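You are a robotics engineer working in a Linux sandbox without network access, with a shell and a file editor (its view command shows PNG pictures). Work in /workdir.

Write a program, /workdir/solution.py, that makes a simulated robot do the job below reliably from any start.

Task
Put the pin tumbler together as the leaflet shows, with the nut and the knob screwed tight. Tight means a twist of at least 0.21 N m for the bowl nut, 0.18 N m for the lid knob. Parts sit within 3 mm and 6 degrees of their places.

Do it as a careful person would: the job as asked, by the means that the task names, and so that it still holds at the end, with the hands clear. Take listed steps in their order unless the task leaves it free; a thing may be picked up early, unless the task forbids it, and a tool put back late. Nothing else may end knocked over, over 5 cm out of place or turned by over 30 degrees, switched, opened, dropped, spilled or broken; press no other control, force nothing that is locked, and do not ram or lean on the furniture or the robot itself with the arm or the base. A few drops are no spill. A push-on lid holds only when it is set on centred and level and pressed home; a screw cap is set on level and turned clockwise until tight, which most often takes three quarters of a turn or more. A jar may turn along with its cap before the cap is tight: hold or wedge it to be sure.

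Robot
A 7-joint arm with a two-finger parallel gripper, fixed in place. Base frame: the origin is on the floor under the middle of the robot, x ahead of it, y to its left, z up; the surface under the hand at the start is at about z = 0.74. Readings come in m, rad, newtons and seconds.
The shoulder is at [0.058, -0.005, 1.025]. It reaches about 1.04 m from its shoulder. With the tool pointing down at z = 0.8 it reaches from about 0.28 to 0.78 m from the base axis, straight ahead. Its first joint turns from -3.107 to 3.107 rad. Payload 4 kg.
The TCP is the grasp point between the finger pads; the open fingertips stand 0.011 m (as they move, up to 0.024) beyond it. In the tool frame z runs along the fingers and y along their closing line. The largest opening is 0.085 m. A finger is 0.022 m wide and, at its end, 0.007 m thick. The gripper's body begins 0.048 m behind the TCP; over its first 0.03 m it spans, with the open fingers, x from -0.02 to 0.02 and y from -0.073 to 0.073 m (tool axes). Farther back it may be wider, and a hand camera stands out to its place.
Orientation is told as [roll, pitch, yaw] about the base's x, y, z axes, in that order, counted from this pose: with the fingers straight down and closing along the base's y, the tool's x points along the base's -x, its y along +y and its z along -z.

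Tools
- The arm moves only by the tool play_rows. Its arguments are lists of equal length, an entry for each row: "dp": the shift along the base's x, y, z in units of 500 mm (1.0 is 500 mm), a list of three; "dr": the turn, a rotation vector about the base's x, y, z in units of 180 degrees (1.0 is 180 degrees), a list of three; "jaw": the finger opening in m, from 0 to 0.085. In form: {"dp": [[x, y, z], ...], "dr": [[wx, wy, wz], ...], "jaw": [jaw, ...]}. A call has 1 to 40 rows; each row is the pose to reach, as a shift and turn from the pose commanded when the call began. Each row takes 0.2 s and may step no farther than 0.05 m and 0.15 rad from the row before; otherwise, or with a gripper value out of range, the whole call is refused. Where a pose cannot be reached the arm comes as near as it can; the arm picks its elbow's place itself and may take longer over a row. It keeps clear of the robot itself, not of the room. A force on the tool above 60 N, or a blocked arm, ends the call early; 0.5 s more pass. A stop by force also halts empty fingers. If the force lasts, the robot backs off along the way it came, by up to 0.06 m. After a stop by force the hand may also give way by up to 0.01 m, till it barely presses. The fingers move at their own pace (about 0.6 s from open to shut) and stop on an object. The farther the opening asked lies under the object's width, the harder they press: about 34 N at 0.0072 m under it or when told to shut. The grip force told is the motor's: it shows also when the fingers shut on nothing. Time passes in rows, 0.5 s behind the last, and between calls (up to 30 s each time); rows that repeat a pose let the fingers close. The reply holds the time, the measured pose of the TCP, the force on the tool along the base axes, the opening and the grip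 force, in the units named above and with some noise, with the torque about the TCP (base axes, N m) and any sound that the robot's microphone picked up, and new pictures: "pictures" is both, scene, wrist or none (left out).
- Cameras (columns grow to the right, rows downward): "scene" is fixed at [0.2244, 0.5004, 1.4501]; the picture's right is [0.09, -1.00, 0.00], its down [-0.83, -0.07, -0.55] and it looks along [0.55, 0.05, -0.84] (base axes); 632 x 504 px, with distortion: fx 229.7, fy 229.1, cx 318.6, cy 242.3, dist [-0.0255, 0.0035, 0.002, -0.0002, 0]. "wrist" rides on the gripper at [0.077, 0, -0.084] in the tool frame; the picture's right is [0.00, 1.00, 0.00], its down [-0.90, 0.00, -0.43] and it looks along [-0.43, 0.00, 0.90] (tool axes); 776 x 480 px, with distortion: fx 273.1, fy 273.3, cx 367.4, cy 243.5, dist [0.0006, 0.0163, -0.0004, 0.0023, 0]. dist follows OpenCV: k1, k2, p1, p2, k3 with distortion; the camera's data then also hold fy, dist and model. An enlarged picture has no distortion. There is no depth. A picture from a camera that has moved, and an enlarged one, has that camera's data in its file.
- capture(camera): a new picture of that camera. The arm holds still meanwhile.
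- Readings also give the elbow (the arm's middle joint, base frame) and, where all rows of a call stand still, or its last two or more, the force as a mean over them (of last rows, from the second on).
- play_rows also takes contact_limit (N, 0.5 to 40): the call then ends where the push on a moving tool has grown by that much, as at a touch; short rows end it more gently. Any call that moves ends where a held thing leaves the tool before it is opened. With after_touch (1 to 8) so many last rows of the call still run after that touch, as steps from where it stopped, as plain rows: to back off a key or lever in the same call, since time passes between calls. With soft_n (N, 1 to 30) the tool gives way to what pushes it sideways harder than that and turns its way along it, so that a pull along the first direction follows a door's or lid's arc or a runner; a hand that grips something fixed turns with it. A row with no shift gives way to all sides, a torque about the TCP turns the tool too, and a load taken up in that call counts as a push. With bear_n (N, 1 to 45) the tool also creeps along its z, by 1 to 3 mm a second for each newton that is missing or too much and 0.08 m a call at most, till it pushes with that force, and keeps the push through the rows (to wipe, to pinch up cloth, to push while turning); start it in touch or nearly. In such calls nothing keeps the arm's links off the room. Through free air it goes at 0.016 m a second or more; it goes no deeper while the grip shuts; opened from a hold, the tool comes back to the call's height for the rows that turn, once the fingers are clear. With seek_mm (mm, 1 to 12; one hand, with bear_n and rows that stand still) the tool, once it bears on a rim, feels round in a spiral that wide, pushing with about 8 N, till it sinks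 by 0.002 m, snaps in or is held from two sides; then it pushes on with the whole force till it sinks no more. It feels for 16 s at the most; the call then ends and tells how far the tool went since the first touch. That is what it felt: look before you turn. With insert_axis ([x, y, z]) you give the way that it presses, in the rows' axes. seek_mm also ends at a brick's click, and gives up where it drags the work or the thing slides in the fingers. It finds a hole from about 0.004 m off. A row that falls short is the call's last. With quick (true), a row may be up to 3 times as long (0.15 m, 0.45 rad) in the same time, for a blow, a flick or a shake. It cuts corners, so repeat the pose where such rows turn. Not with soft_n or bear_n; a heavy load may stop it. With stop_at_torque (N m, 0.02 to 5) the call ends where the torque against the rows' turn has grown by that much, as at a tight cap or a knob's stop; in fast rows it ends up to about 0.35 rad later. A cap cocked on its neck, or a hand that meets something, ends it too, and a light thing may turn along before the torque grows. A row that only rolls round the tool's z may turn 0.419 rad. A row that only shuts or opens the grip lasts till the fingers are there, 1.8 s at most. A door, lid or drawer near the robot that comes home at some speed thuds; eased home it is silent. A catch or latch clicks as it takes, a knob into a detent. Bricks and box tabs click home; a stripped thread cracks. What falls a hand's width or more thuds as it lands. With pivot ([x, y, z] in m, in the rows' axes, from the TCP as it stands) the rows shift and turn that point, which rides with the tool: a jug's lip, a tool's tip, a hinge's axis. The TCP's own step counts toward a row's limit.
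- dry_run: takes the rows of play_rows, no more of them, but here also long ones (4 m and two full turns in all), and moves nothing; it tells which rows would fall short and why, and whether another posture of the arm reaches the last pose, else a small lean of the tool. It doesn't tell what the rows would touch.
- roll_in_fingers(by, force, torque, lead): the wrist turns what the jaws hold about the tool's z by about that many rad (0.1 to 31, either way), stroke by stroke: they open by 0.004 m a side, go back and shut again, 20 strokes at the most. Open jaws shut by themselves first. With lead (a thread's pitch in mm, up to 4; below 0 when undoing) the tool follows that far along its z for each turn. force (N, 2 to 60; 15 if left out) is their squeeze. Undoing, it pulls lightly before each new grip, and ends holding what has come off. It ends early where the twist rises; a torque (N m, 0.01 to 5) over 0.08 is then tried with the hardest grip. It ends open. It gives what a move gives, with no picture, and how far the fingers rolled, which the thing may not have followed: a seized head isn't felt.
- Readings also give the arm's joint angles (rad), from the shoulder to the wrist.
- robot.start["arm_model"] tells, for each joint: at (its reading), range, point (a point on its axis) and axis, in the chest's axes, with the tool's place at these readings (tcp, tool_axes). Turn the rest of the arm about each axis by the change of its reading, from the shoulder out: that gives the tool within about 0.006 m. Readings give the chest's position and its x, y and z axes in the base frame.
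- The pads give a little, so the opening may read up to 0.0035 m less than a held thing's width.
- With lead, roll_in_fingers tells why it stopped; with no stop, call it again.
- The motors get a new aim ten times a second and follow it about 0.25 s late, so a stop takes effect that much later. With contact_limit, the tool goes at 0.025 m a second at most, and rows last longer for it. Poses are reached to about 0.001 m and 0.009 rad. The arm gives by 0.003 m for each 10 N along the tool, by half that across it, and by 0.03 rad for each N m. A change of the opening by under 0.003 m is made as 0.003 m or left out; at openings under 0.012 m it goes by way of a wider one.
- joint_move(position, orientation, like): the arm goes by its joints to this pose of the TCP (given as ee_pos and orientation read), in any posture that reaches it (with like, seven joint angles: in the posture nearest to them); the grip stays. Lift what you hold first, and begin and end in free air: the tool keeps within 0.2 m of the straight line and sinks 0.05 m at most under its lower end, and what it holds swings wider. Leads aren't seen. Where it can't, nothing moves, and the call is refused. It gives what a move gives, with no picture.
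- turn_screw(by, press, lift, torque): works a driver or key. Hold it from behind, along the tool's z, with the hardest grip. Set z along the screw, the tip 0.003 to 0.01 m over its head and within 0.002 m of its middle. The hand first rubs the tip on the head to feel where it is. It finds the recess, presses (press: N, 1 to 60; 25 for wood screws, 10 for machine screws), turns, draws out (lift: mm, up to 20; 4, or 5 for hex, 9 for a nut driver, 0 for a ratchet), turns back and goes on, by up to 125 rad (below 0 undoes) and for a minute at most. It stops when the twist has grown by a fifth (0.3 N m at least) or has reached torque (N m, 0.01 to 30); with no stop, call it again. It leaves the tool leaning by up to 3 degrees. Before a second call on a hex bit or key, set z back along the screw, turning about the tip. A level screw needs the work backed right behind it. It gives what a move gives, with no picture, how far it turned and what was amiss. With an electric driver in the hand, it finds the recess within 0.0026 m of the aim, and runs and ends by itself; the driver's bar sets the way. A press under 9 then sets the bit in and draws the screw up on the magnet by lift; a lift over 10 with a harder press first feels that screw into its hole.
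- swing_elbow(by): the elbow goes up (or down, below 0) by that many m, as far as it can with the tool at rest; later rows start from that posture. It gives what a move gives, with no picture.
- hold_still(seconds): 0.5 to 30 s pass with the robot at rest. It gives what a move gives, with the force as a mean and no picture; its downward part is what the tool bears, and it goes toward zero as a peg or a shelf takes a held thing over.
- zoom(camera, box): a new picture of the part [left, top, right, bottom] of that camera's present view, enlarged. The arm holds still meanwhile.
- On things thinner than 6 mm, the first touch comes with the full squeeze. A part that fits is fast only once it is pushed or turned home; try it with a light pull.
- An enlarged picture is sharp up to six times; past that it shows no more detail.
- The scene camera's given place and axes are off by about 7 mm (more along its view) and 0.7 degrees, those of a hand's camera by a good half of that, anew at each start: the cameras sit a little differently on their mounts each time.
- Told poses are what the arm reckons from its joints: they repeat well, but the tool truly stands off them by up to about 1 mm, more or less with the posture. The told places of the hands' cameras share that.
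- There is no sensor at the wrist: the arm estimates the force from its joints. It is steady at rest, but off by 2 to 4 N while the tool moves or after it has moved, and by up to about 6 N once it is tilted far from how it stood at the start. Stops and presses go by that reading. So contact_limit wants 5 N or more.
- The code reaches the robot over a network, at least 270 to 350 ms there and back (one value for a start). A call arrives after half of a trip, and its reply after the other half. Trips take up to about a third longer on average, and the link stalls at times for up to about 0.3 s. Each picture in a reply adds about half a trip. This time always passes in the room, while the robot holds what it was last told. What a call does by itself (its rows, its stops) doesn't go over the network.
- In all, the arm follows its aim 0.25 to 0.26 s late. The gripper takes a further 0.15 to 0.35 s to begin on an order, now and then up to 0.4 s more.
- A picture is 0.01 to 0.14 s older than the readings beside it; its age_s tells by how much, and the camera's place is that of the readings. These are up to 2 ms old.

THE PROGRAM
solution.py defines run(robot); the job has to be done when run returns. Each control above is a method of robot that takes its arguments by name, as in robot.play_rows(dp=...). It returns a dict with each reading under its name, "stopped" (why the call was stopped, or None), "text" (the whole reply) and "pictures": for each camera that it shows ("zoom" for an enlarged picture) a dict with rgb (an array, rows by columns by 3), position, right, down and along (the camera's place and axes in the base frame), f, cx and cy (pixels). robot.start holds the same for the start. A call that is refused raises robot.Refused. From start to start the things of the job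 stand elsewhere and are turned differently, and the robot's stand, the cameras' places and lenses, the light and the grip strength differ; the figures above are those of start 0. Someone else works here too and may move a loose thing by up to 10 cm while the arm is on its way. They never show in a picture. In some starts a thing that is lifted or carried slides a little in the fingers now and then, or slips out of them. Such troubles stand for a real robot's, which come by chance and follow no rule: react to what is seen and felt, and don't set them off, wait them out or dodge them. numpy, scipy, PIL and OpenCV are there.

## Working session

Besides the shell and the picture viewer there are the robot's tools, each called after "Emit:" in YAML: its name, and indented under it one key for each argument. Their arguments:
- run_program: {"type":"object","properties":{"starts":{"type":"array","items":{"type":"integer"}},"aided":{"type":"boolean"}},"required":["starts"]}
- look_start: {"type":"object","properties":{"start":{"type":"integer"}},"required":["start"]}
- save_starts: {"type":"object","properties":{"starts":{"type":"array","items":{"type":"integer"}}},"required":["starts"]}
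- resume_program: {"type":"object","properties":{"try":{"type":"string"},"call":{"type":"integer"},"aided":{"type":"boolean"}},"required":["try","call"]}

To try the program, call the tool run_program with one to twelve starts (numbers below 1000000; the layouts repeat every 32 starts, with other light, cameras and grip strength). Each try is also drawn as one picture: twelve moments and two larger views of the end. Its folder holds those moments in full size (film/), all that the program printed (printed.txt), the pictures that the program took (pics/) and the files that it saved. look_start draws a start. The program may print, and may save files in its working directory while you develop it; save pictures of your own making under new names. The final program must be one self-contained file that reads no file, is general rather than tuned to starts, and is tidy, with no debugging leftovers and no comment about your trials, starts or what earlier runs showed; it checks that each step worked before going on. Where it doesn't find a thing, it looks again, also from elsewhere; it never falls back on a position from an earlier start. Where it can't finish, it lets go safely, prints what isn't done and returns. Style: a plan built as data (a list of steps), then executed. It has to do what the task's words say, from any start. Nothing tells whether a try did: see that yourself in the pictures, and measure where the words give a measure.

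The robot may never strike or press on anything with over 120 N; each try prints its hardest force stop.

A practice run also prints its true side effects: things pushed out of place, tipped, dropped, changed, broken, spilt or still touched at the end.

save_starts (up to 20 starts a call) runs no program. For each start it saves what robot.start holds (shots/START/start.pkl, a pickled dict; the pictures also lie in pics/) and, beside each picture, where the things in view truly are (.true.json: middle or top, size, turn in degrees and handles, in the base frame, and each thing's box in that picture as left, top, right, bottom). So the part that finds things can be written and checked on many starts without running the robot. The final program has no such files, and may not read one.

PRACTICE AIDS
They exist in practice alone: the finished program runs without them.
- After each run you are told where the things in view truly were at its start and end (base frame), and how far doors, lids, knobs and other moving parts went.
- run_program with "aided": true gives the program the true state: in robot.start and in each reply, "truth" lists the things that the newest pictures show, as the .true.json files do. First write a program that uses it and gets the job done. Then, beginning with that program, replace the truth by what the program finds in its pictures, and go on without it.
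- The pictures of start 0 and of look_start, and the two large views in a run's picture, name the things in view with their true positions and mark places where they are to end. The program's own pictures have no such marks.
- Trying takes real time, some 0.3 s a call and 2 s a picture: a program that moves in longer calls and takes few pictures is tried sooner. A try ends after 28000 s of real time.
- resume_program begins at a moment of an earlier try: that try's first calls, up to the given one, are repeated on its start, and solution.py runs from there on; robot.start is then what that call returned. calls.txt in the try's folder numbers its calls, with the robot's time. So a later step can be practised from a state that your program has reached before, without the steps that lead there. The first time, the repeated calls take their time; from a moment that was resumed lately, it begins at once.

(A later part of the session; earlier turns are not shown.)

```bash
cd /workdir && cat src/*.py > /tmp/final_b.py && wc /tmp/final_b.py && sed -n 1,420p /tmp/final_b.py
```

```text
 1519  8085 67429 /tmp/final_b.py
"""Puts the pin tumbler together: springs, deck, bowl, washer, nut, lid and knob.

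The hand camera is calibrated on the tumbler's base. Every part is then located by fitting
its outline to pictures: where it stands, how it sits in the fingers and how it came to rest.
Poses are 4 x 4 matrices; a part's origin is the middle of its underside, with z up.
"""
from contextlib import suppress
from dataclasses import dataclass, replace
from itertools import chain, combinations, product

import cv2
import numpy as np
from scipy.ndimage import map_coordinates
from scipy.spatial.transform import Rotation

MM = 0.001
TABLE = 0.74
UP = np.array([0.0, 0.0, 1.0])
FINGERS_DOWN = np.diag([-1.0, 1.0, -1.0])
FULLY_OPEN = 0.085


class Trouble(Exception):
    """Something did not work out, so that the step has to be tried again."""


class Slipped(Trouble):
    """What the fingers held is gone."""


# ---------------------------------------------------------------- poses

def turn(vector):
    return Rotation.from_rotvec(vector).as_matrix()


def turn_vector(matrix):
    return Rotation.from_matrix(matrix).as_rotvec()


def pose_at(position, rotation=None):
    pose = np.eye(4)
    pose[:3, 3] = position
    if rotation is not None:
        pose[:3, :3] = rotation
    return pose


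def upright(x, y, z, yaw=0.0):
    return pose_at([x, y, z], turn(UP * yaw))


def shifted(pose, shift):
    return pose_at(pose[:3, 3] + shift, pose[:3, :3])


def spun(pose, angle):
    """The pose turned about its own z."""
    return pose @ upright(0, 0, 0, angle)


def nudge(six):
    """The pose of a shift (first three numbers) and a turn (last three)."""
    return pose_at(six[:3], turn(six[3:]))


def step_between(start, goal):
    """The shift and the turn, along the base's axes, that lead from one pose to the other."""
    return goal[:3, 3] - start[:3, 3], turn_vector(goal[:3, :3] @ start[:3, :3].T)


def stepped(pose, shift, twist):
    return pose_at(pose[:3, 3] + shift, turn(twist) @ pose[:3, :3])


def carry(pose, points):
    return np.asarray(points) @ pose[:3, :3].T + pose[:3, 3]


def level(angle):
    """The level unit vector at this angle from the base's x."""
    return np.stack([np.cos(angle), np.sin(angle), np.zeros_like(angle)], axis=-1)


def wrap(angle, period=2 * np.pi):
    return (angle + period / 2) % period - period / 2


def yaw_of(pose):
    return np.arctan2(pose[1, 0] - pose[0, 1], pose[0, 0] + pose[1, 1])


def tilt_of(pose):
    return np.arccos(np.clip(pose[2, 2], -1, 1))


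def swing_of(axis):
    """The shortest turn that leads from straight up to this axis."""
    return unit(np.cross(UP, axis)) * np.arccos(np.clip(axis[2], -1, 1))


def apart(a, b):
    """The level distance between two points."""
    return np.hypot(a[0] - b[0], a[1] - b[1])


def unit(vectors):
    return vectors / np.maximum(np.linalg.norm(vectors, axis=-1, keepdims=True), 1e-12)


# ---------------------------------------------------------------- the arm

SHOULDER = np.array([0.06, 0.0, 1.025])
UPPER_ARM, FOREARM, WRIST_TO_TCP = 0.4208, 0.3143, 0.3095
FOLD, STRETCH = 0.33, 0.728
PALM = -0.048


def fingertip(opening):
    """How far the fingertips stand beyond the TCP at this opening."""
    return np.interp(opening, [0, 0.02, 0.035, 0.05, 0.065, 0.085],
                     np.array([24.2, 23.8, 22.6, 20.5, 17.3, 11.0]) * MM)


def bearing(point):
    """The direction in which a point lies, seen from the shoulder."""
    return np.arctan2(point[1] - SHOULDER[1], point[0] - SHOULDER[0])


def hand(heading, lean=0.0, toward=0.0):
    """The tool's rotation with its camera side at `heading` and its tip leaning `toward`."""
    return turn(level(toward - np.pi / 2) * lean) @ turn(UP * (heading + np.pi)) @ FINGERS_DOWN


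def swing_and_heading(pose):
    """Splits the tool's rotation into a lean and a heading within the wrist's one turn."""
    swing = swing_of(-pose[:3, 2])
    side = turn(-swing) @ pose[:3, 0]
    outward = bearing(pose[:3, 3])
    return swing, outward + wrap(np.arctan2(side[1], side[0]) - outward)


def wrist_twist(pose):
    return swing_and_heading(pose)[1] - bearing(pose[:3, 3])


def to_wrist(pose):
    """The vector from the shoulder to the wrist."""
    return pose[:3, 3] - WRIST_TO_TCP * pose[:3, 2] - SHOULDER


def in_reach(pose):
    return np.linalg.norm(to_wrist(pose)) <= STRETCH


def wrist_bend(pose):
    """The angle between forearm and tool with the elbow up. A straight wrist moves badly."""
    span = min(np.linalg.norm(to_wrist(pose)), STRETCH)
    droop = np.arccos((span ** 2 + FOREARM ** 2 - UPPER_ARM ** 2) / (2 * span * FOREARM))
    forearm = turn(unit(np.cross(UP, to_wrist(pose))) * droop) @ unit(to_wrist(pose))
    return np.arccos(np.clip(forearm @ pose[:3, 2], -1, 1))


def drawn_in(pose, radius):
    """The pose, shifted toward the robot till it is within this distance of the shoulder."""
    beyond = max(apart(pose[:3, 3], SHOULDER) - radius, 0)
    return shifted(pose, -level(bearing(pose[:3, 3])) * beyond)


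def reaching(pose):
    """The pose, leaning outward about the TCP as far as it takes to reach it."""
    for lean in np.arange(0, 0.6, 0.02):
        leaning = stepped(pose, 0, level(bearing(pose[:3, 3]) - np.pi / 2) * lean)
        if in_reach(leaning):
            break
    return leaning


class Arm:
    """Moves the tool. `pose` is what the readings tell, `aim` what the rows have asked for."""

    def __init__(self, robot):
        self.robot = robot
        self.jaw = FULLY_OPEN
        self.note(robot.start)

    def note(self, reply, aim=None):
        self.reply = reply
        rotation = Rotation.from_euler("xyz", reply["orientation"]).as_matrix() @ FINGERS_DOWN
        self.pose = pose_at(reply["ee_pos"], rotation)
        self.opening = reply["opening"]
        self.aim = self.pose
        if aim is not None and not reply["stopped"]:
            shift, twist = step_between(aim, self.pose)
            if np.linalg.norm(shift) < 2 * MM and np.linalg.norm(twist) < 0.02:
                self.aim = stepped(aim, 0.3 * shift, 0.3 * twist)
        return reply

    @property
    def position(self):
        return self.pose[:3, 3].copy()

    def play(self, shifts, turns=None, **options):
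        """Plays rows given in metres and radians."""
        shifts = np.array(shifts, float)
        turns = np.zeros_like(shifts) if turns is None else np.array(turns, float)
        reply = self.robot.play_rows(dp=(shifts / 0.5).tolist(), dr=(turns / np.pi).tolist(),
                                     jaw=[float(self.jaw)] * len(shifts), **options)
        return self.note(reply, stepped(self.aim, shifts[-1], turns[-1]))

    def follow(self, *goals, pace=1.0, **options):
        """Goes through these poses on straight lines, starting and ending gently."""
        keys = np.array([[*pose[:3, 3], *swing, heading] for pose in (self.aim, *goals)
                         for swing, heading in [swing_and_heading(pose)]])
        legs = np.diff(keys, axis=0)
        turning = np.linalg.norm(legs[:, 3:6], axis=1) + abs(legs[:, 6])
        effort = np.maximum(np.linalg.norm(legs[:, :3], axis=1) / 0.042, turning / 0.135) / pace
        marks = np.concatenate([[0], np.cumsum(effort + 1e-6)])
        count = int(np.ceil(marks[-1])) + (2 if marks[-1] > 0.3 else 0)
        speed = np.minimum(1, np.minimum(np.arange(count, 0, -1), np.arange(1, count + 1)) / 3)
        along = np.cumsum(speed) / speed.sum() * marks[-1]
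        rows = np.array([np.interp(along, marks, column) for column in keys.T]).T
        poses = [pose_at(row[:3], turn(row[3:6]) @ hand(row[6])) for row in rows]
        while poses:
            steps = [step_between(self.aim, pose) for pose in poses[:40]]
            wide = [i for i, (_, twist) in enumerate(steps) if np.linalg.norm(twist) > 2.9]
            steps = steps[:wide[0]] if wide else steps
            if self.play(*zip(*steps), **options)["stopped"]:
                break
            poses = poses[len(steps):]
        return self.reply

    def settle(self, goal, point=(0, 0, 0), within=0.5 * MM):
        """Trims away the level miss that the servos leave at a point riding with the tool."""
        for _ in range(3):
            miss = (carry(goal, point) - carry(self.pose, point)) * [1, 1, 0]
            if np.linalg.norm(miss) < within:
                return
            self.slide(0.7 * miss)

    def set_jaw(self, jaw):
        self.jaw = jaw
        return self.play([[0, 0, 0]] * 2)

    def slide(self, shift, step=0.01, **options):
        """Shifts the tool straight, without turning it."""
        shift = np.asarray(shift, float)
        count = int(np.clip(np.ceil(np.linalg.norm(shift) / step), 1, 40))
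        return self.play(np.outer(np.arange(1, count + 1) / count, shift), **options)

    def roll(self, by, torque, lead):
        """Turns what stands between the jaws; tells whether the twist has stopped that."""
        reply = self.note(self.robot.roll_in_fingers(by=float(by), force=20, torque=torque,
                                                     lead=float(np.copysign(lead, by))))
        return "rose to the torque" in reply["text"] or "turns too hard" in reply["text"]

    def unwind(self):
        """Rolls the tool till the last joint is in mid-range, and brings the elbow up."""
        angle = self.reply["joint angles"][6]
        shares = np.linspace(0, 1, int(abs(angle) / 0.25) + 2)[1:]
        self.play(np.zeros((len(shares), 3)), np.outer(shares * angle, self.aim[:3, 2]))
        if abs(self.reply["joint angles"][2]) > 0.7:
            self.note(self.robot.swing_elbow(by=0.2))

    def unfold(self, goal):
        """Goes by the joints into the elbow-up posture with the wrist in mid-range."""
        like = [bearing(goal[:3, 3]), 0.5, 0.0, 1.2, 0.0, 1.4, wrist_twist(goal)]
        angles = Rotation.from_matrix(goal[:3, :3] @ FINGERS_DOWN).as_euler("xyz")
        self.note(self.robot.joint_move(position=goal[:3, 3].tolist(),
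                                        orientation=angles.tolist(),
                                        like=[float(angle) for angle in like]))


# ---------------------------------------------------------------- pictures

FAINTEST_EDGE = 1.5


class View:
    """A picture of the hand camera, with the camera's and the tool's pose."""

    def __init__(self, picture, mount, correction, opening):
        self.rgb = np.asarray(picture["rgb"])
        self.size = np.array(self.rgb.shape[1::-1])
        self.focal = np.array([picture["f"], picture.get("fy", picture["f"])])
        self.centre = np.array([picture["cx"], picture["cy"]])
        self.dist = picture.get("dist")
        self.told = told_pose(picture)
        self.tool = self.told @ np.linalg.inv(mount)
        self.pose = self.told @ correction
        self.opening = opening
        self.smooth = cv2.GaussianBlur(self.rgb.astype(np.float32), (0, 0), 1.0)

    @property
    def position(self):
        return self.pose[:3, 3]

    def project(self, points, pose=None):
        pose = self.pose if pose is None else pose
        local = (points - pose[:3, 3]) @ pose[:3, :3]
        flat = np.clip(local[..., :2] / np.maximum(local[..., 2:], 1e-3), -3, 3)
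        if self.dist is not None:
            k1, k2, p1, p2, k3 = self.dist
            x, y = flat[..., 0], flat[..., 1]
            r2 = x * x + y * y
            gain = 1 + r2 * (k1 + r2 * (k2 + r2 * k3))
            flat = np.stack([x * gain + 2 * p1 * x * y + p2 * (r2 + 2 * x * x),
                             y * gain + p1 * (r2 + 2 * y * y) + 2 * p2 * x * y], axis=-1)
        return flat * self.focal + self.centre

    def shows(self, points):
        """Which of these points are inside the picture and not behind the gripper."""
        pixels = self.project(points)
        seen = np.all((pixels > 3) & (pixels < self.size - 4), axis=-1)
        to_tool = np.linalg.inv(self.tool)
        eye = carry(to_tool, self.position)
        rays = carry(to_tool, points) - eye + 1e-9
        for low, high in gripper_boxes(self.opening):
            a, b = (low - eye) / rays, (high - eye) / rays
            enter, leave = np.minimum(a, b).max(axis=-1), np.maximum(a, b).min(axis=-1)
            seen &= (enter > leave) | (enter > 1)
        return seen

    def edges_across(self, pixels, normals, reach):
        """The offset along each normal of the best colour edge, and whether there is one."""
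        steps = np.arange(-reach - 1, reach + 1.01, 0.5)
        along = normals[:, ::-1] * [1, -1]
        profile = 0
        for side in (-1.5, 0, 1.5):
            spots = (pixels + side * along)[:, None] + normals[:, None] * steps[:, None]
            profile += np.stack([map_coordinates(self.smooth[..., c], spots.T[::-1], order=1,
                                                 mode="nearest").T for c in range(3)], -1) / 3
        slope = np.linalg.norm(profile[:, 2:] - profile[:, :-2], axis=-1)
        steps = steps[1:-1]
        before, here, after = slope[:, :-2], slope[:, 1:-1], slope[:, 2:]
        peaks = np.where((here >= before) & (here >= after), here, 0)
        best = np.argmax(peaks * np.exp(-(steps[1:-1] / reach) ** 2), axis=1)
        a, b, c = (values[np.arange(len(best)), best] for values in (before, peaks, after))
        offset = steps[1:-1][best] + 0.25 * (a - c) / np.minimum(a - 2 * b + c, -1e-3)
        return offset, b > FAINTEST_EDGE

    def edge_field(self, blur, faint):
        """Per pixel, the strength of the colour edge (0 to 1) with twice its direction.

        An edge as weak as `faint` counts half.
        """
        image = cv2.GaussianBlur(self.smooth, (0, 0), blur)
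        gx, gy = (cv2.Sobel(image, cv2.CV_32F, *order) * blur / 8 for order in ((1, 0), (0, 1)))
        doubled = np.stack([(gx * gx - gy * gy).sum(-1), 2 * (gx * gy).sum(-1)], axis=-1)
        strength = np.sqrt(np.linalg.norm(doubled, axis=-1))
        nearby = cv2.dilate(strength, np.ones((2 * round(1.5 * blur) + 1,) * 2, np.uint8))
        return unit(doubled) * (strength / (nearby + faint))[..., None]


def told_pose(picture):
    axes = np.column_stack([picture["right"], picture["down"], picture["along"]])
    return pose_at(picture["position"], Rotation.from_matrix(axes).as_matrix())


def gripper_boxes(opening):
    """Boxes in the tool frame, as (low, high) corners, round the fingers, links and palm."""
    tip, gap = fingertip(opening), opening / 2 - 0.5 * MM
    boxes = [([-0.012, gap, -0.03], [0.012, gap + 0.010, tip + MM]),
             ([-0.015, gap, -0.03], [0.015, gap + 0.018, tip - 0.018]),
             ([-0.021, gap + 0.004, -0.09], [0.021, gap + 0.036, tip - 0.038]),
             ([-0.021, 0.0, -0.09], [0.021, 0.045, PALM])]
    mirror = np.array([1, -1, 1])
    return [(np.array(low) * side, np.array(high) * side)
            for low, high in boxes for side in (1, mirror)]


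# ---------------------------------------------------------------- outlines

@dataclass
class Outline:
    """Points on a part's edges. One counts only where its `facing` points at the camera."""
    points: np.ndarray
    tangents: np.ndarray
    facing: np.ndarray

    def __add__(self, other):
        return Outline(np.vstack([self.points, other.points]),
                       np.vstack([self.tangents, other.tangents]),
                       np.vstack([self.facing, other.facing]))

    def moved(self, pose):
        return Outline(carry(pose, self.points), self.tangents @ pose[:3, :3].T,
                       self.facing @ pose[:3, :3].T)

    def __getitem__(self, which):
        return Outline(self.points[which], self.tangents[which], self.facing[which])

    def rim(self):
        """Its outermost edges."""
        radial = np.linalg.norm(self.points[:, :2], axis=1)
        return self[radial > 0.9 * radial.max()]

    def seen_in(self, view, pose):
        """The points that this view shows of the part at this pose, their pixels and normals."""
        placed = self.moved(pose)
        toward = (placed.facing * unit(view.position - placed.points)).sum(axis=1)
        seen = view.shows(placed.points) & ((toward > 0.04) | ~self.facing.any(axis=1))
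        pixels = view.project(placed.points[seen])
        along = unit(view.project(placed.points[seen] + 1e-5 * placed.tangents[seen]) - pixels)
        return self.points[seen], pixels, along[:, ::-1] * [1, -1]


def ring(radius, z, count=48, side=0, slope=0.0, lobes=0, swell=0.0):
    """A level ring (mm); with side 1 or -1 only its part near to or far from the camera."""
    angles = np.arange(count) * 2 * np.pi / count

    def curve(at):
        return (level(at) * (radius + swell * np.cos(lobes * at))[:, None] + z * UP) * MM

    tangents = unit(curve(angles + 1e-4) - curve(angles - 1e-4))
    return Outline(curve(angles), tangents, side * np.cross(tangents, UP) + slope * UP)


def frame(length, width, z, count=16):
    """A level rectangle (mm)."""
```

```bash
cd /workdir && sed -n 420,960p /tmp/final_b.py
```

```text
    """A level rectangle (mm)."""
    corners = np.array([[x * length / 2, y * width / 2, z]
                        for x, y in ((1, 1), (-1, 1), (-1, -1), (1, -1))]) * MM
    sides = np.roll(corners, -1, axis=0) - corners
    points = (corners + np.linspace(0.1, 0.9, count)[:, None, None] * sides).reshape(-1, 3)
    return Outline(points, np.tile(unit(sides), (count, 1)), np.zeros_like(points))


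def coils(length, radius):
    """The stripes across the top of a spring (mm) that lies along x."""
    points = grid(2 * MM, level(0.0) * length / 2 * MM, level(np.pi / 2) * 0.65 * radius * MM)
    tangents = np.tile(level(np.pi / 2 + 0.08), (len(points), 1))
    return Outline(points + UP * 1.8 * radius * MM, tangents, np.zeros_like(points))


def repeated(outline, places):
    copies = [outline.moved(pose_at(place)) for place in places]
    return sum(copies[1:], copies[0])


# ---------------------------------------------------------------- fitting

def grid(step, *spans):
    """Shifts in these steps, as far as each of the spans (vectors) reaches either way."""
    counts = [round(np.linalg.norm(span) / step) for span in spans]
    return np.array([sum(k * step * unit(np.asarray(span)) for k, span in zip(ks, spans))
                     for ks in product(*(range(-count, count + 1) for count in counts))])


def level_grid(step, span):
    return grid(step, level(0.0) * span, level(np.pi / 2) * span)


def edge_scores(views, outline, poses, shifts, step, faint=3 * FAINTEST_EDGE):
    """How well (up to 1) the outline lies on edges, for each pose with each of the shifts."""
    scores = np.zeros((len(poses), len(shifts)))
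    for view in views:
        distance = np.linalg.norm(carry(poses[0], outline.points.mean(axis=0)) - view.position)
        edges = view.edge_field(max(1.0, 0.6 * step * view.focal[0] / distance), faint)
        for score, pose in zip(scores, poses):
            points, _, normals = outline.seen_in(view, pose)
            across, down = normals.T
            doubled = np.column_stack([across ** 2 - down ** 2, 2 * across * down])
            pixels = view.project(carry(pose, points) + shifts[:, None])
            pixels = np.clip(np.rint(pixels), 0, view.size - 1).astype(int)
            agreement = (edges[pixels[..., 1], pixels[..., 0]] * doubled).sum(axis=-1)
            score += np.maximum(agreement, -0.1).sum(axis=1) / max(len(points), 30)
    return scores / len(views)


def best_of(views, outline, poses, shifts, step, count=3, spacing=0.0, **options):
    """Among these poses, with each of the shifts, the few whose outlines lie best on edges."""
    scores, best = edge_scores(views, outline, poses, shifts, step, **options), []
    while len(best) < count and scores.max() > -1:
        pose, shift = np.unravel_index(scores.argmax(), scores.shape)
        best.append(shifted(poses[pose], shifts[shift]))
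        scores[:, np.linalg.norm(shifts - shifts[shift], axis=1) < spacing + 2.5 * step] = -1
    return best


def fit(views, outline, pose, spread, reaches=(6, 4, 2.5, 2.5), camera_spread=None):
    """Snaps the outline onto the edges in the views.

    `spread` tells how far the pose may be off, along and about its own axes. With
    `camera_spread` the camera's place on its mount is fitted too. Gives the pose, the share
    of the outline that lies on edges, and the camera's correction.
    """
    spread = np.concatenate([spread, np.zeros(6) if camera_spread is None else camera_spread])
    free = np.flatnonzero(spread)
    scaled = np.zeros(len(free))
    starts = [view.pose for view in views]

    def unpack(values):
        full = np.zeros(12)
        full[free] = values * spread[free]
        return pose @ nudge(full[:6]), nudge(full[6:])

    def misses(values):
        placed, correction = unpack(values)
        return np.concatenate([
            ((view.project(carry(placed, points), start @ correction) - found) * normals).sum(1)
            for view, start, (points, found, normals) in zip(views, starts, matches)])

    for reach in reaches:
        placed, correction = unpack(scaled)
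        matches, expected = [], 0
        for view, start in zip(views, starts):
            view.pose = start @ correction
            points, pixels, normals = outline.seen_in(view, placed)
            expected += len(points)
            if len(points) < 12:
                return placed, 0.0, correction
            offset, ok = view.edges_across(pixels, normals, reach)
            matches.append((points[ok], (pixels + normals * offset[:, None])[ok], normals[ok]))
        for _ in range(4):
            miss = misses(scaled)
            slopes = np.column_stack([(misses(scaled + 1e-3 * axis) - miss) / 1e-3
                                      for axis in np.eye(len(free))])
            weights = 1 / (1 + (miss / max(0.7, reach / 4)) ** 2)
            normal = slopes.T @ (slopes * weights[:, None]) + 4 * np.eye(len(free))
            scaled -= np.linalg.solve(normal, slopes.T @ (weights * miss) + 4 * scaled)
    placed, correction = unpack(scaled)
    return placed, np.sum(abs(misses(scaled)) < 1.2) / expected, correction


# ---------------------------------------------------------------- spotting things on the mat

CELL = 0.003


def ramp(value, low, high):
    return np.clip((value - low) / (high - low), 0, 1)


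def colour_shares(rgb):
    """For each colour's name, how much (0 to 1) each pixel has that colour."""
    r, g, b = np.moveaxis(rgb + 4.0, -1, 0)
    blue = ramp(b / g, 1.25, 1.5)
    green = ramp(g / r, 1.22, 1.4) * (1 - blue)
    red = ramp(r / g, 1.5, 1.8)
    return dict(blue=blue, green=green, red=red, plain=np.clip(1 - blue - green - red, 0, 1))


@dataclass
class Patch:
    """How a thing looks from above: a disc, or with a `length` a bar, at some height."""
    colour: str
    width: float
    height: float
    length: float = 0.0

    def stencils(self, yaw):
        """Weights for the cells inside the patch and for those just round it."""
        cells = int(max(self.length, self.width) / CELL * 0.6) + 6
        x, y = np.meshgrid(*[np.arange(-cells, cells + 1) * CELL] * 2)
        along, across = x * np.cos(yaw) + y * np.sin(yaw), y * np.cos(yaw) - x * np.sin(yaw)
        beyond = np.hypot(x, y) - self.width / 2
        if self.length:
            beyond = np.maximum(abs(along) - self.length / 2, abs(across) - self.width / 2)
        inside, border = (beyond < -MM) & (beyond > -0.02), (beyond > 3 * MM) & (beyond < 0.012)
        return [(mask / mask.sum()).astype(np.float32) for mask in (inside, border)]


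def spots(views, patch, count=4):
    """Level poses on the table where the views show this patch with the mat round it."""
    corner = np.mean([view.position for view in views], axis=0) - [0.6, 0.6, 0]
    x, y = np.meshgrid(*[corner[axis] + np.arange(400) * CELL for axis in (0, 1)])
    points = np.stack([x, y, np.full_like(x, TABLE + patch.height)], axis=-1)
    seen, coloured, mat = np.zeros((3, *x.shape), np.float32)
    for view in views:
        shown = view.shows(points)
        pixels = view.project(points).astype(np.float32)
        shares = colour_shares(cv2.remap(view.smooth, pixels, None, cv2.INTER_LINEAR))
        seen += shown
        coloured += shown * shares[patch.colour]
        mat = np.maximum(mat, shown * shares["green"])
    coloured *= (1 - mat) / np.maximum(seen, 1)
    seen = np.minimum(seen, 1)

    def share(layer, stencil):
        return cv2.filter2D(layer, -1, stencil) / np.maximum(cv2.filter2D(seen, -1, stencil), 0.7)

    yaws = np.arange(0, np.pi, 0.06) if patch.length else [0.0]
    scores = np.array([share(coloured, inside) * share(mat, border)
                       for inside, border in map(patch.stencils, yaws)])
    score = scores.max(axis=0) * (np.hypot(x - SHOULDER[0], y - SHOULDER[1]) < 1.0)
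    found, best = [], score.max()
    while len(found) < count and score.max() > max(0.35, 0.55 * best):
        cell = np.unravel_index(score.argmax(), score.shape)
        yaw = yaws[scores[:, cell[0], cell[1]].argmax()]
        found.append(upright(x[cell], y[cell], TABLE, yaw))
        score[np.hypot(x - x[cell], y - y[cell]) < 0.8 * max(patch.width, patch.length)] = 0
    return found


# ---------------------------------------------------------------- the parts

NEAR, FAR = 1, -1
GOOD_FIT = 0.6
PEGS = 59.4 * MM * level(np.arange(4) * np.pi / 2)
SPRING_POSTS = [np.array([along, 0, 8]) * MM for along in (-125, -85, -45, -5)]
WASHER_POST = np.array([40, 0, 14]) * MM
NUT_POST = np.array([105, 0, 8]) * MM


@dataclass(eq=False)
class Part:
    """What is known of a kind of part.

    `solids` are tubes (inner radius, outer radius, top; mm) that the hand keeps clear of.
    The jaws close on `width`, `off_axis` from the middle, with their tips `tips` over the
    underside. A part that is not round repeats itself after a turn of `period`. It counts as
    seen where the share `least_fit` of its outline lies on edges, and it is looked for turned
    by each of the `yaws`.
    """
    name: str
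    patch: Patch
    outline: Outline
    solids: list
    period: float = 0.0
    width: float = 0.0
    tips: float = 0.0
    off_axis: float = 0.0
    weight: float = 0.0
    least_fit: float = GOOD_FIT
    yaws: tuple = (0.0,)

    @property
    def radius(self):
        return max(outer for _, outer, _ in self.solids) * MM

    @property
    def height(self):
        return max(top for _, _, top in self.solids) * MM

    @property
    def overlap(self):
        """How far the fingers reach down along it, and so how far it can slide in them."""
        return self.height - self.tips

    @property
    def jaw(self):
        return max(self.width + 0.016, 0.028)

    @property
    def large(self):
        return self.radius > 0.05

    def fills(self, opening):
        """Whether the shut jaws stand as they do on this part."""
        return max(self.width - 6 * MM, 0.3 * MM) < opening < self.width + 5 * MM


BASE_RIM = ring(80, 47.2, 96, FAR, -0.128)
BASE = Part("base", Patch("plain", 0.16, 0.048),
            BASE_RIM + ring(76.8, 51.8, 48) + repeated(ring(3, 63, 20), PEGS),
            solids=[(0, 86, 52), (54, 65, 63)], period=np.pi / 2, least_fit=0.75)
SPRING = Part("spring", Patch("plain", 0.019, 0.038),
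              ring(9.25, 37.7, 64, FAR, 0.3) + ring(5.55, 37.7, 48, NEAR, 0.3)
              + ring(9.3, 0.3, 48, NEAR, -0.35),
              solids=[(0, 9.5, 38)], width=0.019, tips=0.009)
COILS = coils(36, 9.5)
DECK = Part("motor deck", Patch("plain", 0.15, 0.032),
            ring(75, 32.2, 96) + repeated(ring(4.9, 32.2, 12), PEGS),
            solids=[(0, 75, 33), (0, 7, 151)], period=np.pi / 2, width=0.005, tips=0.113,
            weight=5.5)
BOWL = Part("bowl", Patch("blue", 0.17, 0.084),
            ring(85, 84, 72) + ring(81.4, 84, 72) + ring(15, 62, 32) + ring(7.3, 62, 24),
            solids=[(81, 85, 84), (0, 15, 62)], width=0.004, tips=0.054, off_axis=0.0832,
            weight=3.5)
WASHER = Part("washer", Patch("plain", 0.032, 0.005),
              ring(15.85, 4.85, 64, FAR, 0.3) + ring(15.85, 0.3, 64, NEAR, -0.3)
              + ring(5.6, 4.85, 32, NEAR, 0.3),
              solids=[(0, 16, 5)], width=0.032, tips=-0.003)
NUT = Part("bowl nut", Patch("plain", 0.032, 0.011),
           ring(15.75, 10.5, 64, FAR, 0.3) + ring(15.75, 1, 64, NEAR, -0.3)
           + ring(5.5, 10.5, 32, NEAR, 0.3),
           solids=[(0, 16, 11)], width=0.0315, tips=0.002)
LID = Part("lid", Patch("plain", 0.174, 0.009),
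           ring(87, 9.3, 96) + ring(16, 22, 32) + ring(3.75, 22, 16),
           solids=[(0, 87, 9.5), (0, 17, 22)], width=0.033, tips=0.0115, weight=1.0)
KNOB = Part("lid knob", Patch("red", 0.035, 0.018),
            ring(17.35, 19.9, 96, FAR, 0.3, lobes=6, swell=1.25)
            + ring(17.35, 7.5, 96, NEAR, -0.3, lobes=6, swell=1.25)
            + ring(3.4, 19.9, 32, NEAR, 0.3),
            solids=[(0, 18.5, 20)], period=np.pi / 3, width=0.036, tips=0.006, least_fit=0.5,
            yaws=tuple(np.arange(6) * np.pi / 18))
BOARD = Part("board", Patch("plain", 0.06, 0.008, length=0.3),
             frame(300, 60, 8) + repeated(ring(15.8, 5, 16), [WASHER_POST])
             + repeated(ring(15.5, 10, 24), [NUT_POST]),
             solids=[(0, 30, 8), (0, 4, 22)], period=2 * np.pi,
             yaws=tuple(np.linspace(-0.08, 0.08, 17)))


# ---------------------------------------------------------------- the hand camera

GLINT = 60
SEARCH_SPAN = 0.12


def best_spin(views, part, pose):
    yaws = np.linspace(-part.period / 2, part.period / 2, 80, endpoint=False)
    return best_of(views, part.outline, [spun(pose, yaw) for yaw in yaws], np.zeros((1, 3)), MM)[0]


def snapped(views, part, guesses, spread):
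    """The pose near one of the guesses at which the part's outline lies on edges, or None."""
    best, to_beat = None, part.least_fit
    for pose in guesses:
        if part.period:
            pose = best_spin(views, part, fit(views, part.outline, pose, [*spread, 0], (6, 4))[0])
        pose, quality, _ = fit(views, part.outline, pose, [*spread, 0.03 * bool(part.period)])
        if quality > to_beat:
            best, to_beat = pose, quality + 0.05
    return best


def sightings(views, part, point, floors, top):
    """Poses of such parts round the point: level on a floor, or leaning anywhere up to `top`."""
    step, sway = (5 * MM, 0.18) if part.large else (2.5 * MM, 0.45)
    middle = part.outline.points.mean(axis=0)
    poses = [pose_at(middle + [*point[:2], z], turn(swing)) @ pose_at(-middle)
             for z in np.arange(TABLE, top, 3 * step)
             for swing in level_grid(sway, 1.0) if np.linalg.norm(swing) <= 1.0]
    shifts = level_grid(step, SEARCH_SPAN)
    for guess in best_of(views, part.outline[::3], poses, shifts, step, 8, part.radius):
        pose = snapped(views, part, [guess], [step, step, 3 * step, sway, sway])
        if pose is not None and tilt_of(pose) * part.radius < 2.5 * MM:
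            height = next((z for z in floors if abs(z - pose[2, 3]) < 2.5 * MM), pose[2, 3])
            pose = snapped(views, part, [upright(*pose[:2, 3], height, yaw_of(pose))],
                           [MM, MM, 0, 0, 0])
        if pose is not None and pose[2, 3] > TABLE - 3 * MM:
            yield pose


def standing_springs(views, point, floor):
    """Poses of the springs that stand at this height round the point."""
    shifts = level_grid(2 * MM, SEARCH_SPAN)
    for guess in best_of(views, SPRING.outline[::2], [upright(*point[:2], floor)], shifts, 2 * MM,
                         count=8, spacing=SPRING.radius):
        pose = snapped(views, SPRING, [guess], [2 * MM, 2 * MM, 0, 0, 0])
        if pose is not None:
            yield pose


def toppled_springs(views, point, floors):
    """Poses of the springs that lie on their sides round the point, told by their stripes."""
    poses = [upright(*point[:2], z, yaw) for z in floors for yaw in np.arange(0, np.pi, 0.2)]
    for guess in best_of(views, COILS[::2], poses, level_grid(2 * MM, SEARCH_SPAN), MM,
                         spacing=SPRING.width, faint=GLINT):
        shifts = grid(MM, guess[:3, 0] * 0.012, guess[:3, 1] * 0.005, UP * 0.005)
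        turned = [spun(guess, yaw) for yaw in np.linspace(-0.3, 0.3, 11)]
        pose = best_of(views, COILS, turned, shifts, MM, faint=GLINT)[0]
        if edge_scores(views, COILS, [pose], np.zeros((1, 3)), MM, GLINT).max() > 0.107:
            yield pose @ nudge([-SPRING.height / 2, 0, SPRING.radius, 0, np.pi / 2, 0])


class Eye:
    """Takes pictures with the hand camera and measures parts in them."""

    def __init__(self, arm):
        self.arm = arm
        self.mounts = []
        self.correction = np.eye(4)
        self.doubt = 24 * MM
        self.wide = self.view_of(arm.robot.start["pictures"]["wrist"])

    def view_of(self, picture):
        self.mounts.append(np.linalg.inv(self.arm.pose) @ told_pose(picture))
        mounts = np.array(self.mounts)
        self.mount = pose_at(np.median(mounts[:, :3, 3], axis=0),
                             Rotation.from_matrix(mounts[:, :3, :3]).mean().as_matrix())
        return View(picture, self.mount, self.correction, self.arm.opening)

    def look(self):
        return self.view_of(self.arm.robot.capture(camera="wrist")["pictures"]["wrist"])

    def zoom(self, part, pose, margin):
        """An enlarged picture of the part with a margin round it."""
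        camera = self.arm.pose @ self.mount @ self.correction
        points = carry(pose, part.outline.points)
        pixels = self.wide.project(points, camera)
        scale = self.wide.focal / max((points.mean(axis=0) - camera[:3, 3]) @ camera[:3, 2], 0.05)
        middle = (pixels.min(axis=0) + pixels.max(axis=0)) / 2
        half = np.maximum(np.ptp(pixels, axis=0) / 2 + margin * scale, 0.055 * scale)
        low = np.clip(middle - half, 0, self.wide.size - 60)
        high = np.clip(middle + half, low + 60, self.wide.size)
        reply = self.arm.robot.zoom(camera="wrist", box=[int(edge) for edge in (*low, *high)])
        return self.view_of(reply["pictures"]["zoom"])

    def measure(self, part, guess, span, rise=0.0):
        """The pose of a part that stands within `span` of the guess, or None if none does.

        Its height may be off by `rise`.
        """
        view = self.zoom(part, guess, span + rise + 5 * MM)
        step = np.clip(span / 10, 0.5 * MM, 3 * MM)
        poses = [spun(guess, yaw) for yaw in part.yaws]
        shifts = grid(step, level(0.0) * span, level(np.pi / 2) * span, UP * rise)
        guesses = best_of([view], part.outline, poses, shifts, step)
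        pose = snapped([view], part, guesses, [span, span, rise, 0, 0])
        return None if pose is None or abs(pose[2, 3] - guess[2, 3]) > rise + 2 * MM else pose

    def measure_held(self, part, held):
        """The part's pose in the tool frame after a slide in the fingers, or None.

        A large part may have swung as well. On a small one a slight swing does not show, and
        the fingers shade much of its outline.
        """
        part = part if part.large else replace(part, least_fit=0.45)
        slide = max(part.overlap, 0.015)
        view = self.zoom(part, self.arm.pose @ held, 0.015)
        swings, sideways, tilt, step = (0.6, 4 * MM, 0.05, MM) if part.large else (0, 0, 0, MM / 2)
        pads = pose_at([0, 0, fingertip(part.width) - 0.012])
        poses = [view.tool @ pads @ pose_at(np.zeros(3), turn(swing)) @ np.linalg.inv(pads) @ held
                 for swing in grid(0.02, [0, swings, 0])]
        shifts = grid(step, view.tool[:3, 0] * sideways, UP * slide)
        leeway = sideways + 0.3 * MM
        pose = snapped([view], part, best_of([view], part.outline, poses, shifts, step),
                       [leeway, leeway, 3 * MM, tilt, tilt])
        return None if pose is None else np.linalg.inv(view.tool) @ pose

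    def calibrate(self, views, base):
        """Fits the camera's place on its mount to views of the base; gives the base's pose."""
        leeway = [5 * MM] * 3 + [0.007] * 3
        base, _, rough = fit(views, BASE_RIM, base, [5 * MM, 5 * MM, 0, 0, 0, 0],
                             (40, 30, 20, 12, 6, 3), leeway)
        base, quality, fine = fit(views, BASE.outline, best_spin(views, BASE, base),
                                  [MM, MM, 0, 0, 0, 0.02], (3, 2.5, 2.5), leeway)
        if quality < GOOD_FIT:
            raise Trouble("the base does not show clearly")
        self.correction = self.correction @ rough @ fine
        self.doubt = 0.0
        return base


# ---------------------------------------------------------------- choosing grips

TWISTS = np.linspace(-2.4, 2.4, 49)
LEANS = np.arange(0, 0.85, 0.05)
STEEP = np.radians([-30, 60])
PAD_HALF_WIDTH = 0.011
BODY = (np.array([-0.045, -0.045, -0.25]), np.array([0.045, 0.045, -0.078]))
CAMERA = (np.array([0.04, -0.03, -0.11]), np.array([0.10, 0.03, -0.065]))


@dataclass(eq=False)
class Thing:
    """A part and its pose, which is a guess while it is `lost`.

    `post` is its place on the board while it stands there, `home` where it stood at first.
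    """
    part: Part
    post: np.ndarray = None
    pose: np.ndarray = None
    home: np.ndarray = None
    lost: bool = False

    @property
    def position(self):
        return self.pose[:3, 3]

    @property
    def leaning(self):
        return tilt_of(self.pose) > 0.01

    def tubes(self):
        """Its solids, as rows of x, y, inner radius, outer radius and top."""
        stretch = max(self.part.patch.length - self.part.patch.width, 0) / 2
        return [(x, y, inner * MM, outer * MM, z + top * MM)
                for x, y, z in carry(self.pose, grid(0.02, level(0.0) * stretch))
                for inner, outer, top in self.part.solids]


def hand_points(opening):
    shares = np.array(list(product(np.linspace(0, 1, 4), repeat=3)))
    return np.vstack([low + shares * (high - low)
                      for low, high in (*gripper_boxes(opening), BODY, CAMERA)])


def crowding(tool, opening, tubes):
    """How near the hand comes to tubes that reach up to it: 0 is clear, 1 a touch, more a clash."""
    points = carry(tool, hand_points(opening))
    lowest = points[:, 2].min()
    x, y, inner, outer, top = tubes[tubes[:, 4] > lowest].T[..., None]
    radial = np.hypot(points[:, 0] - x, points[:, 1] - y)
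    beyond = np.array([np.maximum(inner - radial, radial - outer), points[:, 2] - top])
    gaps = np.hypot(*np.maximum(beyond, 0)) + np.minimum(beyond.max(axis=0), 0)
    return (1 - gaps.min(initial=0.015) / 0.015) ** 2 + 9 * (lowest < TABLE - 3 * MM)


def strain(tool):
    """How badly a pose suits the arm: twisted, stretched, folded or with a straight wrist."""
    span, twist = np.linalg.norm(to_wrist(tool)), abs(wrist_twist(tool))
    beyond = max(span - STRETCH + 0.004, FOLD - span, 0)
    return twist + 500 * beyond + 10 * max(0.5 - wrist_bend(tool), twist - TWISTS[-1], 0)


def grip_on(thing, pose, twist, lean=0.0, side=0):
    """The tool's pose for holding the thing, with the tip leaning toward the camera's side."""
    part, heading = thing.part, bearing(pose[:3, 3]) + twist
    rotation = hand(heading, lean, heading)
    across, closing, along = rotation.T
    tips = max(part.tips, part.height - 0.034 * np.cos(lean) + 0.010 * np.sin(lean))
    if thing.post is None:
        tips = max(tips, MM)
    behind = max(5 * MM, PAD_HALF_WIDTH * np.cos(lean) * (1 - np.sin(lean)))
    corner = UP * tips - level(heading) * behind + closing * side * part.off_axis
    grip = pose_at(corner + PAD_HALF_WIDTH * across - fingertip(part.width) * along, rotation)
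    return nudge([*pose[:3, 3], *swing_of(pose[:3, 2])]) @ grip


def over(part, grip):
    """The grip, raised till the fingertips are above the part."""
    return shifted(grip, UP * (part.overlap + 0.012))


def level_twists(pose):
    """The wrist's twists at which the jaws close level on a part that leans or lies like this."""
    twists = wrap(np.arctan2(pose[1, 2], pose[0, 2]) - bearing(pose[:3, 3]) + np.array([0, np.pi]))
    return twists[abs(twists) < 2.5]


def choose_grip(thing, goal, tubes):
    """The grip that clears the tubes and reaches thing and goal with the least lean, or None."""
    sides = (1, -1) if thing.part.off_axis else (0,)
    leans = [lean for lean in LEANS
             if any(in_reach(shifted(grip_on(thing, goal, twist, lean, side), UP * 0.012))
                    for twist in TWISTS for side in sides)]
    options = []
    for twist, side in product(level_twists(thing.pose) if thing.leaning else TWISTS, sides):
        for lean in leans:
            grip = grip_on(thing, thing.pose, twist, lean, side)
            if in_reach(over(thing.part, grip)):
                crowded = crowding(grip, thing.part.jaw, tubes)
                options.append((4 * lean + 0.15 * abs(twist) + 6 * crowded, grip))
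                if crowded < 0.5:
                    break
    return min(options, key=lambda option: option[0])[1] if options else None


def side_grips(part, pose, leans, skews=(0.0,)):
    """Grips on a part that lies on its side, each with the pose that the part then has."""
    middle = carry(pose, UP * part.height / 2)
    for twist, lean, skew, roll in product(level_twists(pose), leans, skews, skews):
        heading = bearing(middle) + twist + skew
        head = level(heading) * (1 if lean < 0 else -1)
        rotation = turn(head * roll / 2) @ hand(heading, lean, heading)
        grip = pose_at(middle + head * 3 * MM - rotation[:, 2] * 0.015, rotation)
        lowest = carry(grip, hand_points(part.width))[:, 2].min()
        yield (shifted(grip, UP * (middle[2] - part.radius + MM - lowest)),
               nudge([*(middle - head * part.height / 2), *swing_of(head)]))


def choose_turnover(thing, places, tubes):
    """For a part on its side: the grip, the part's pose in it, and its new pose on the table.

    A steep grip lets the part be stood up. Where there is no room for one, the part is only
    laid down where there will be.
    """
    def cost(tool):
```

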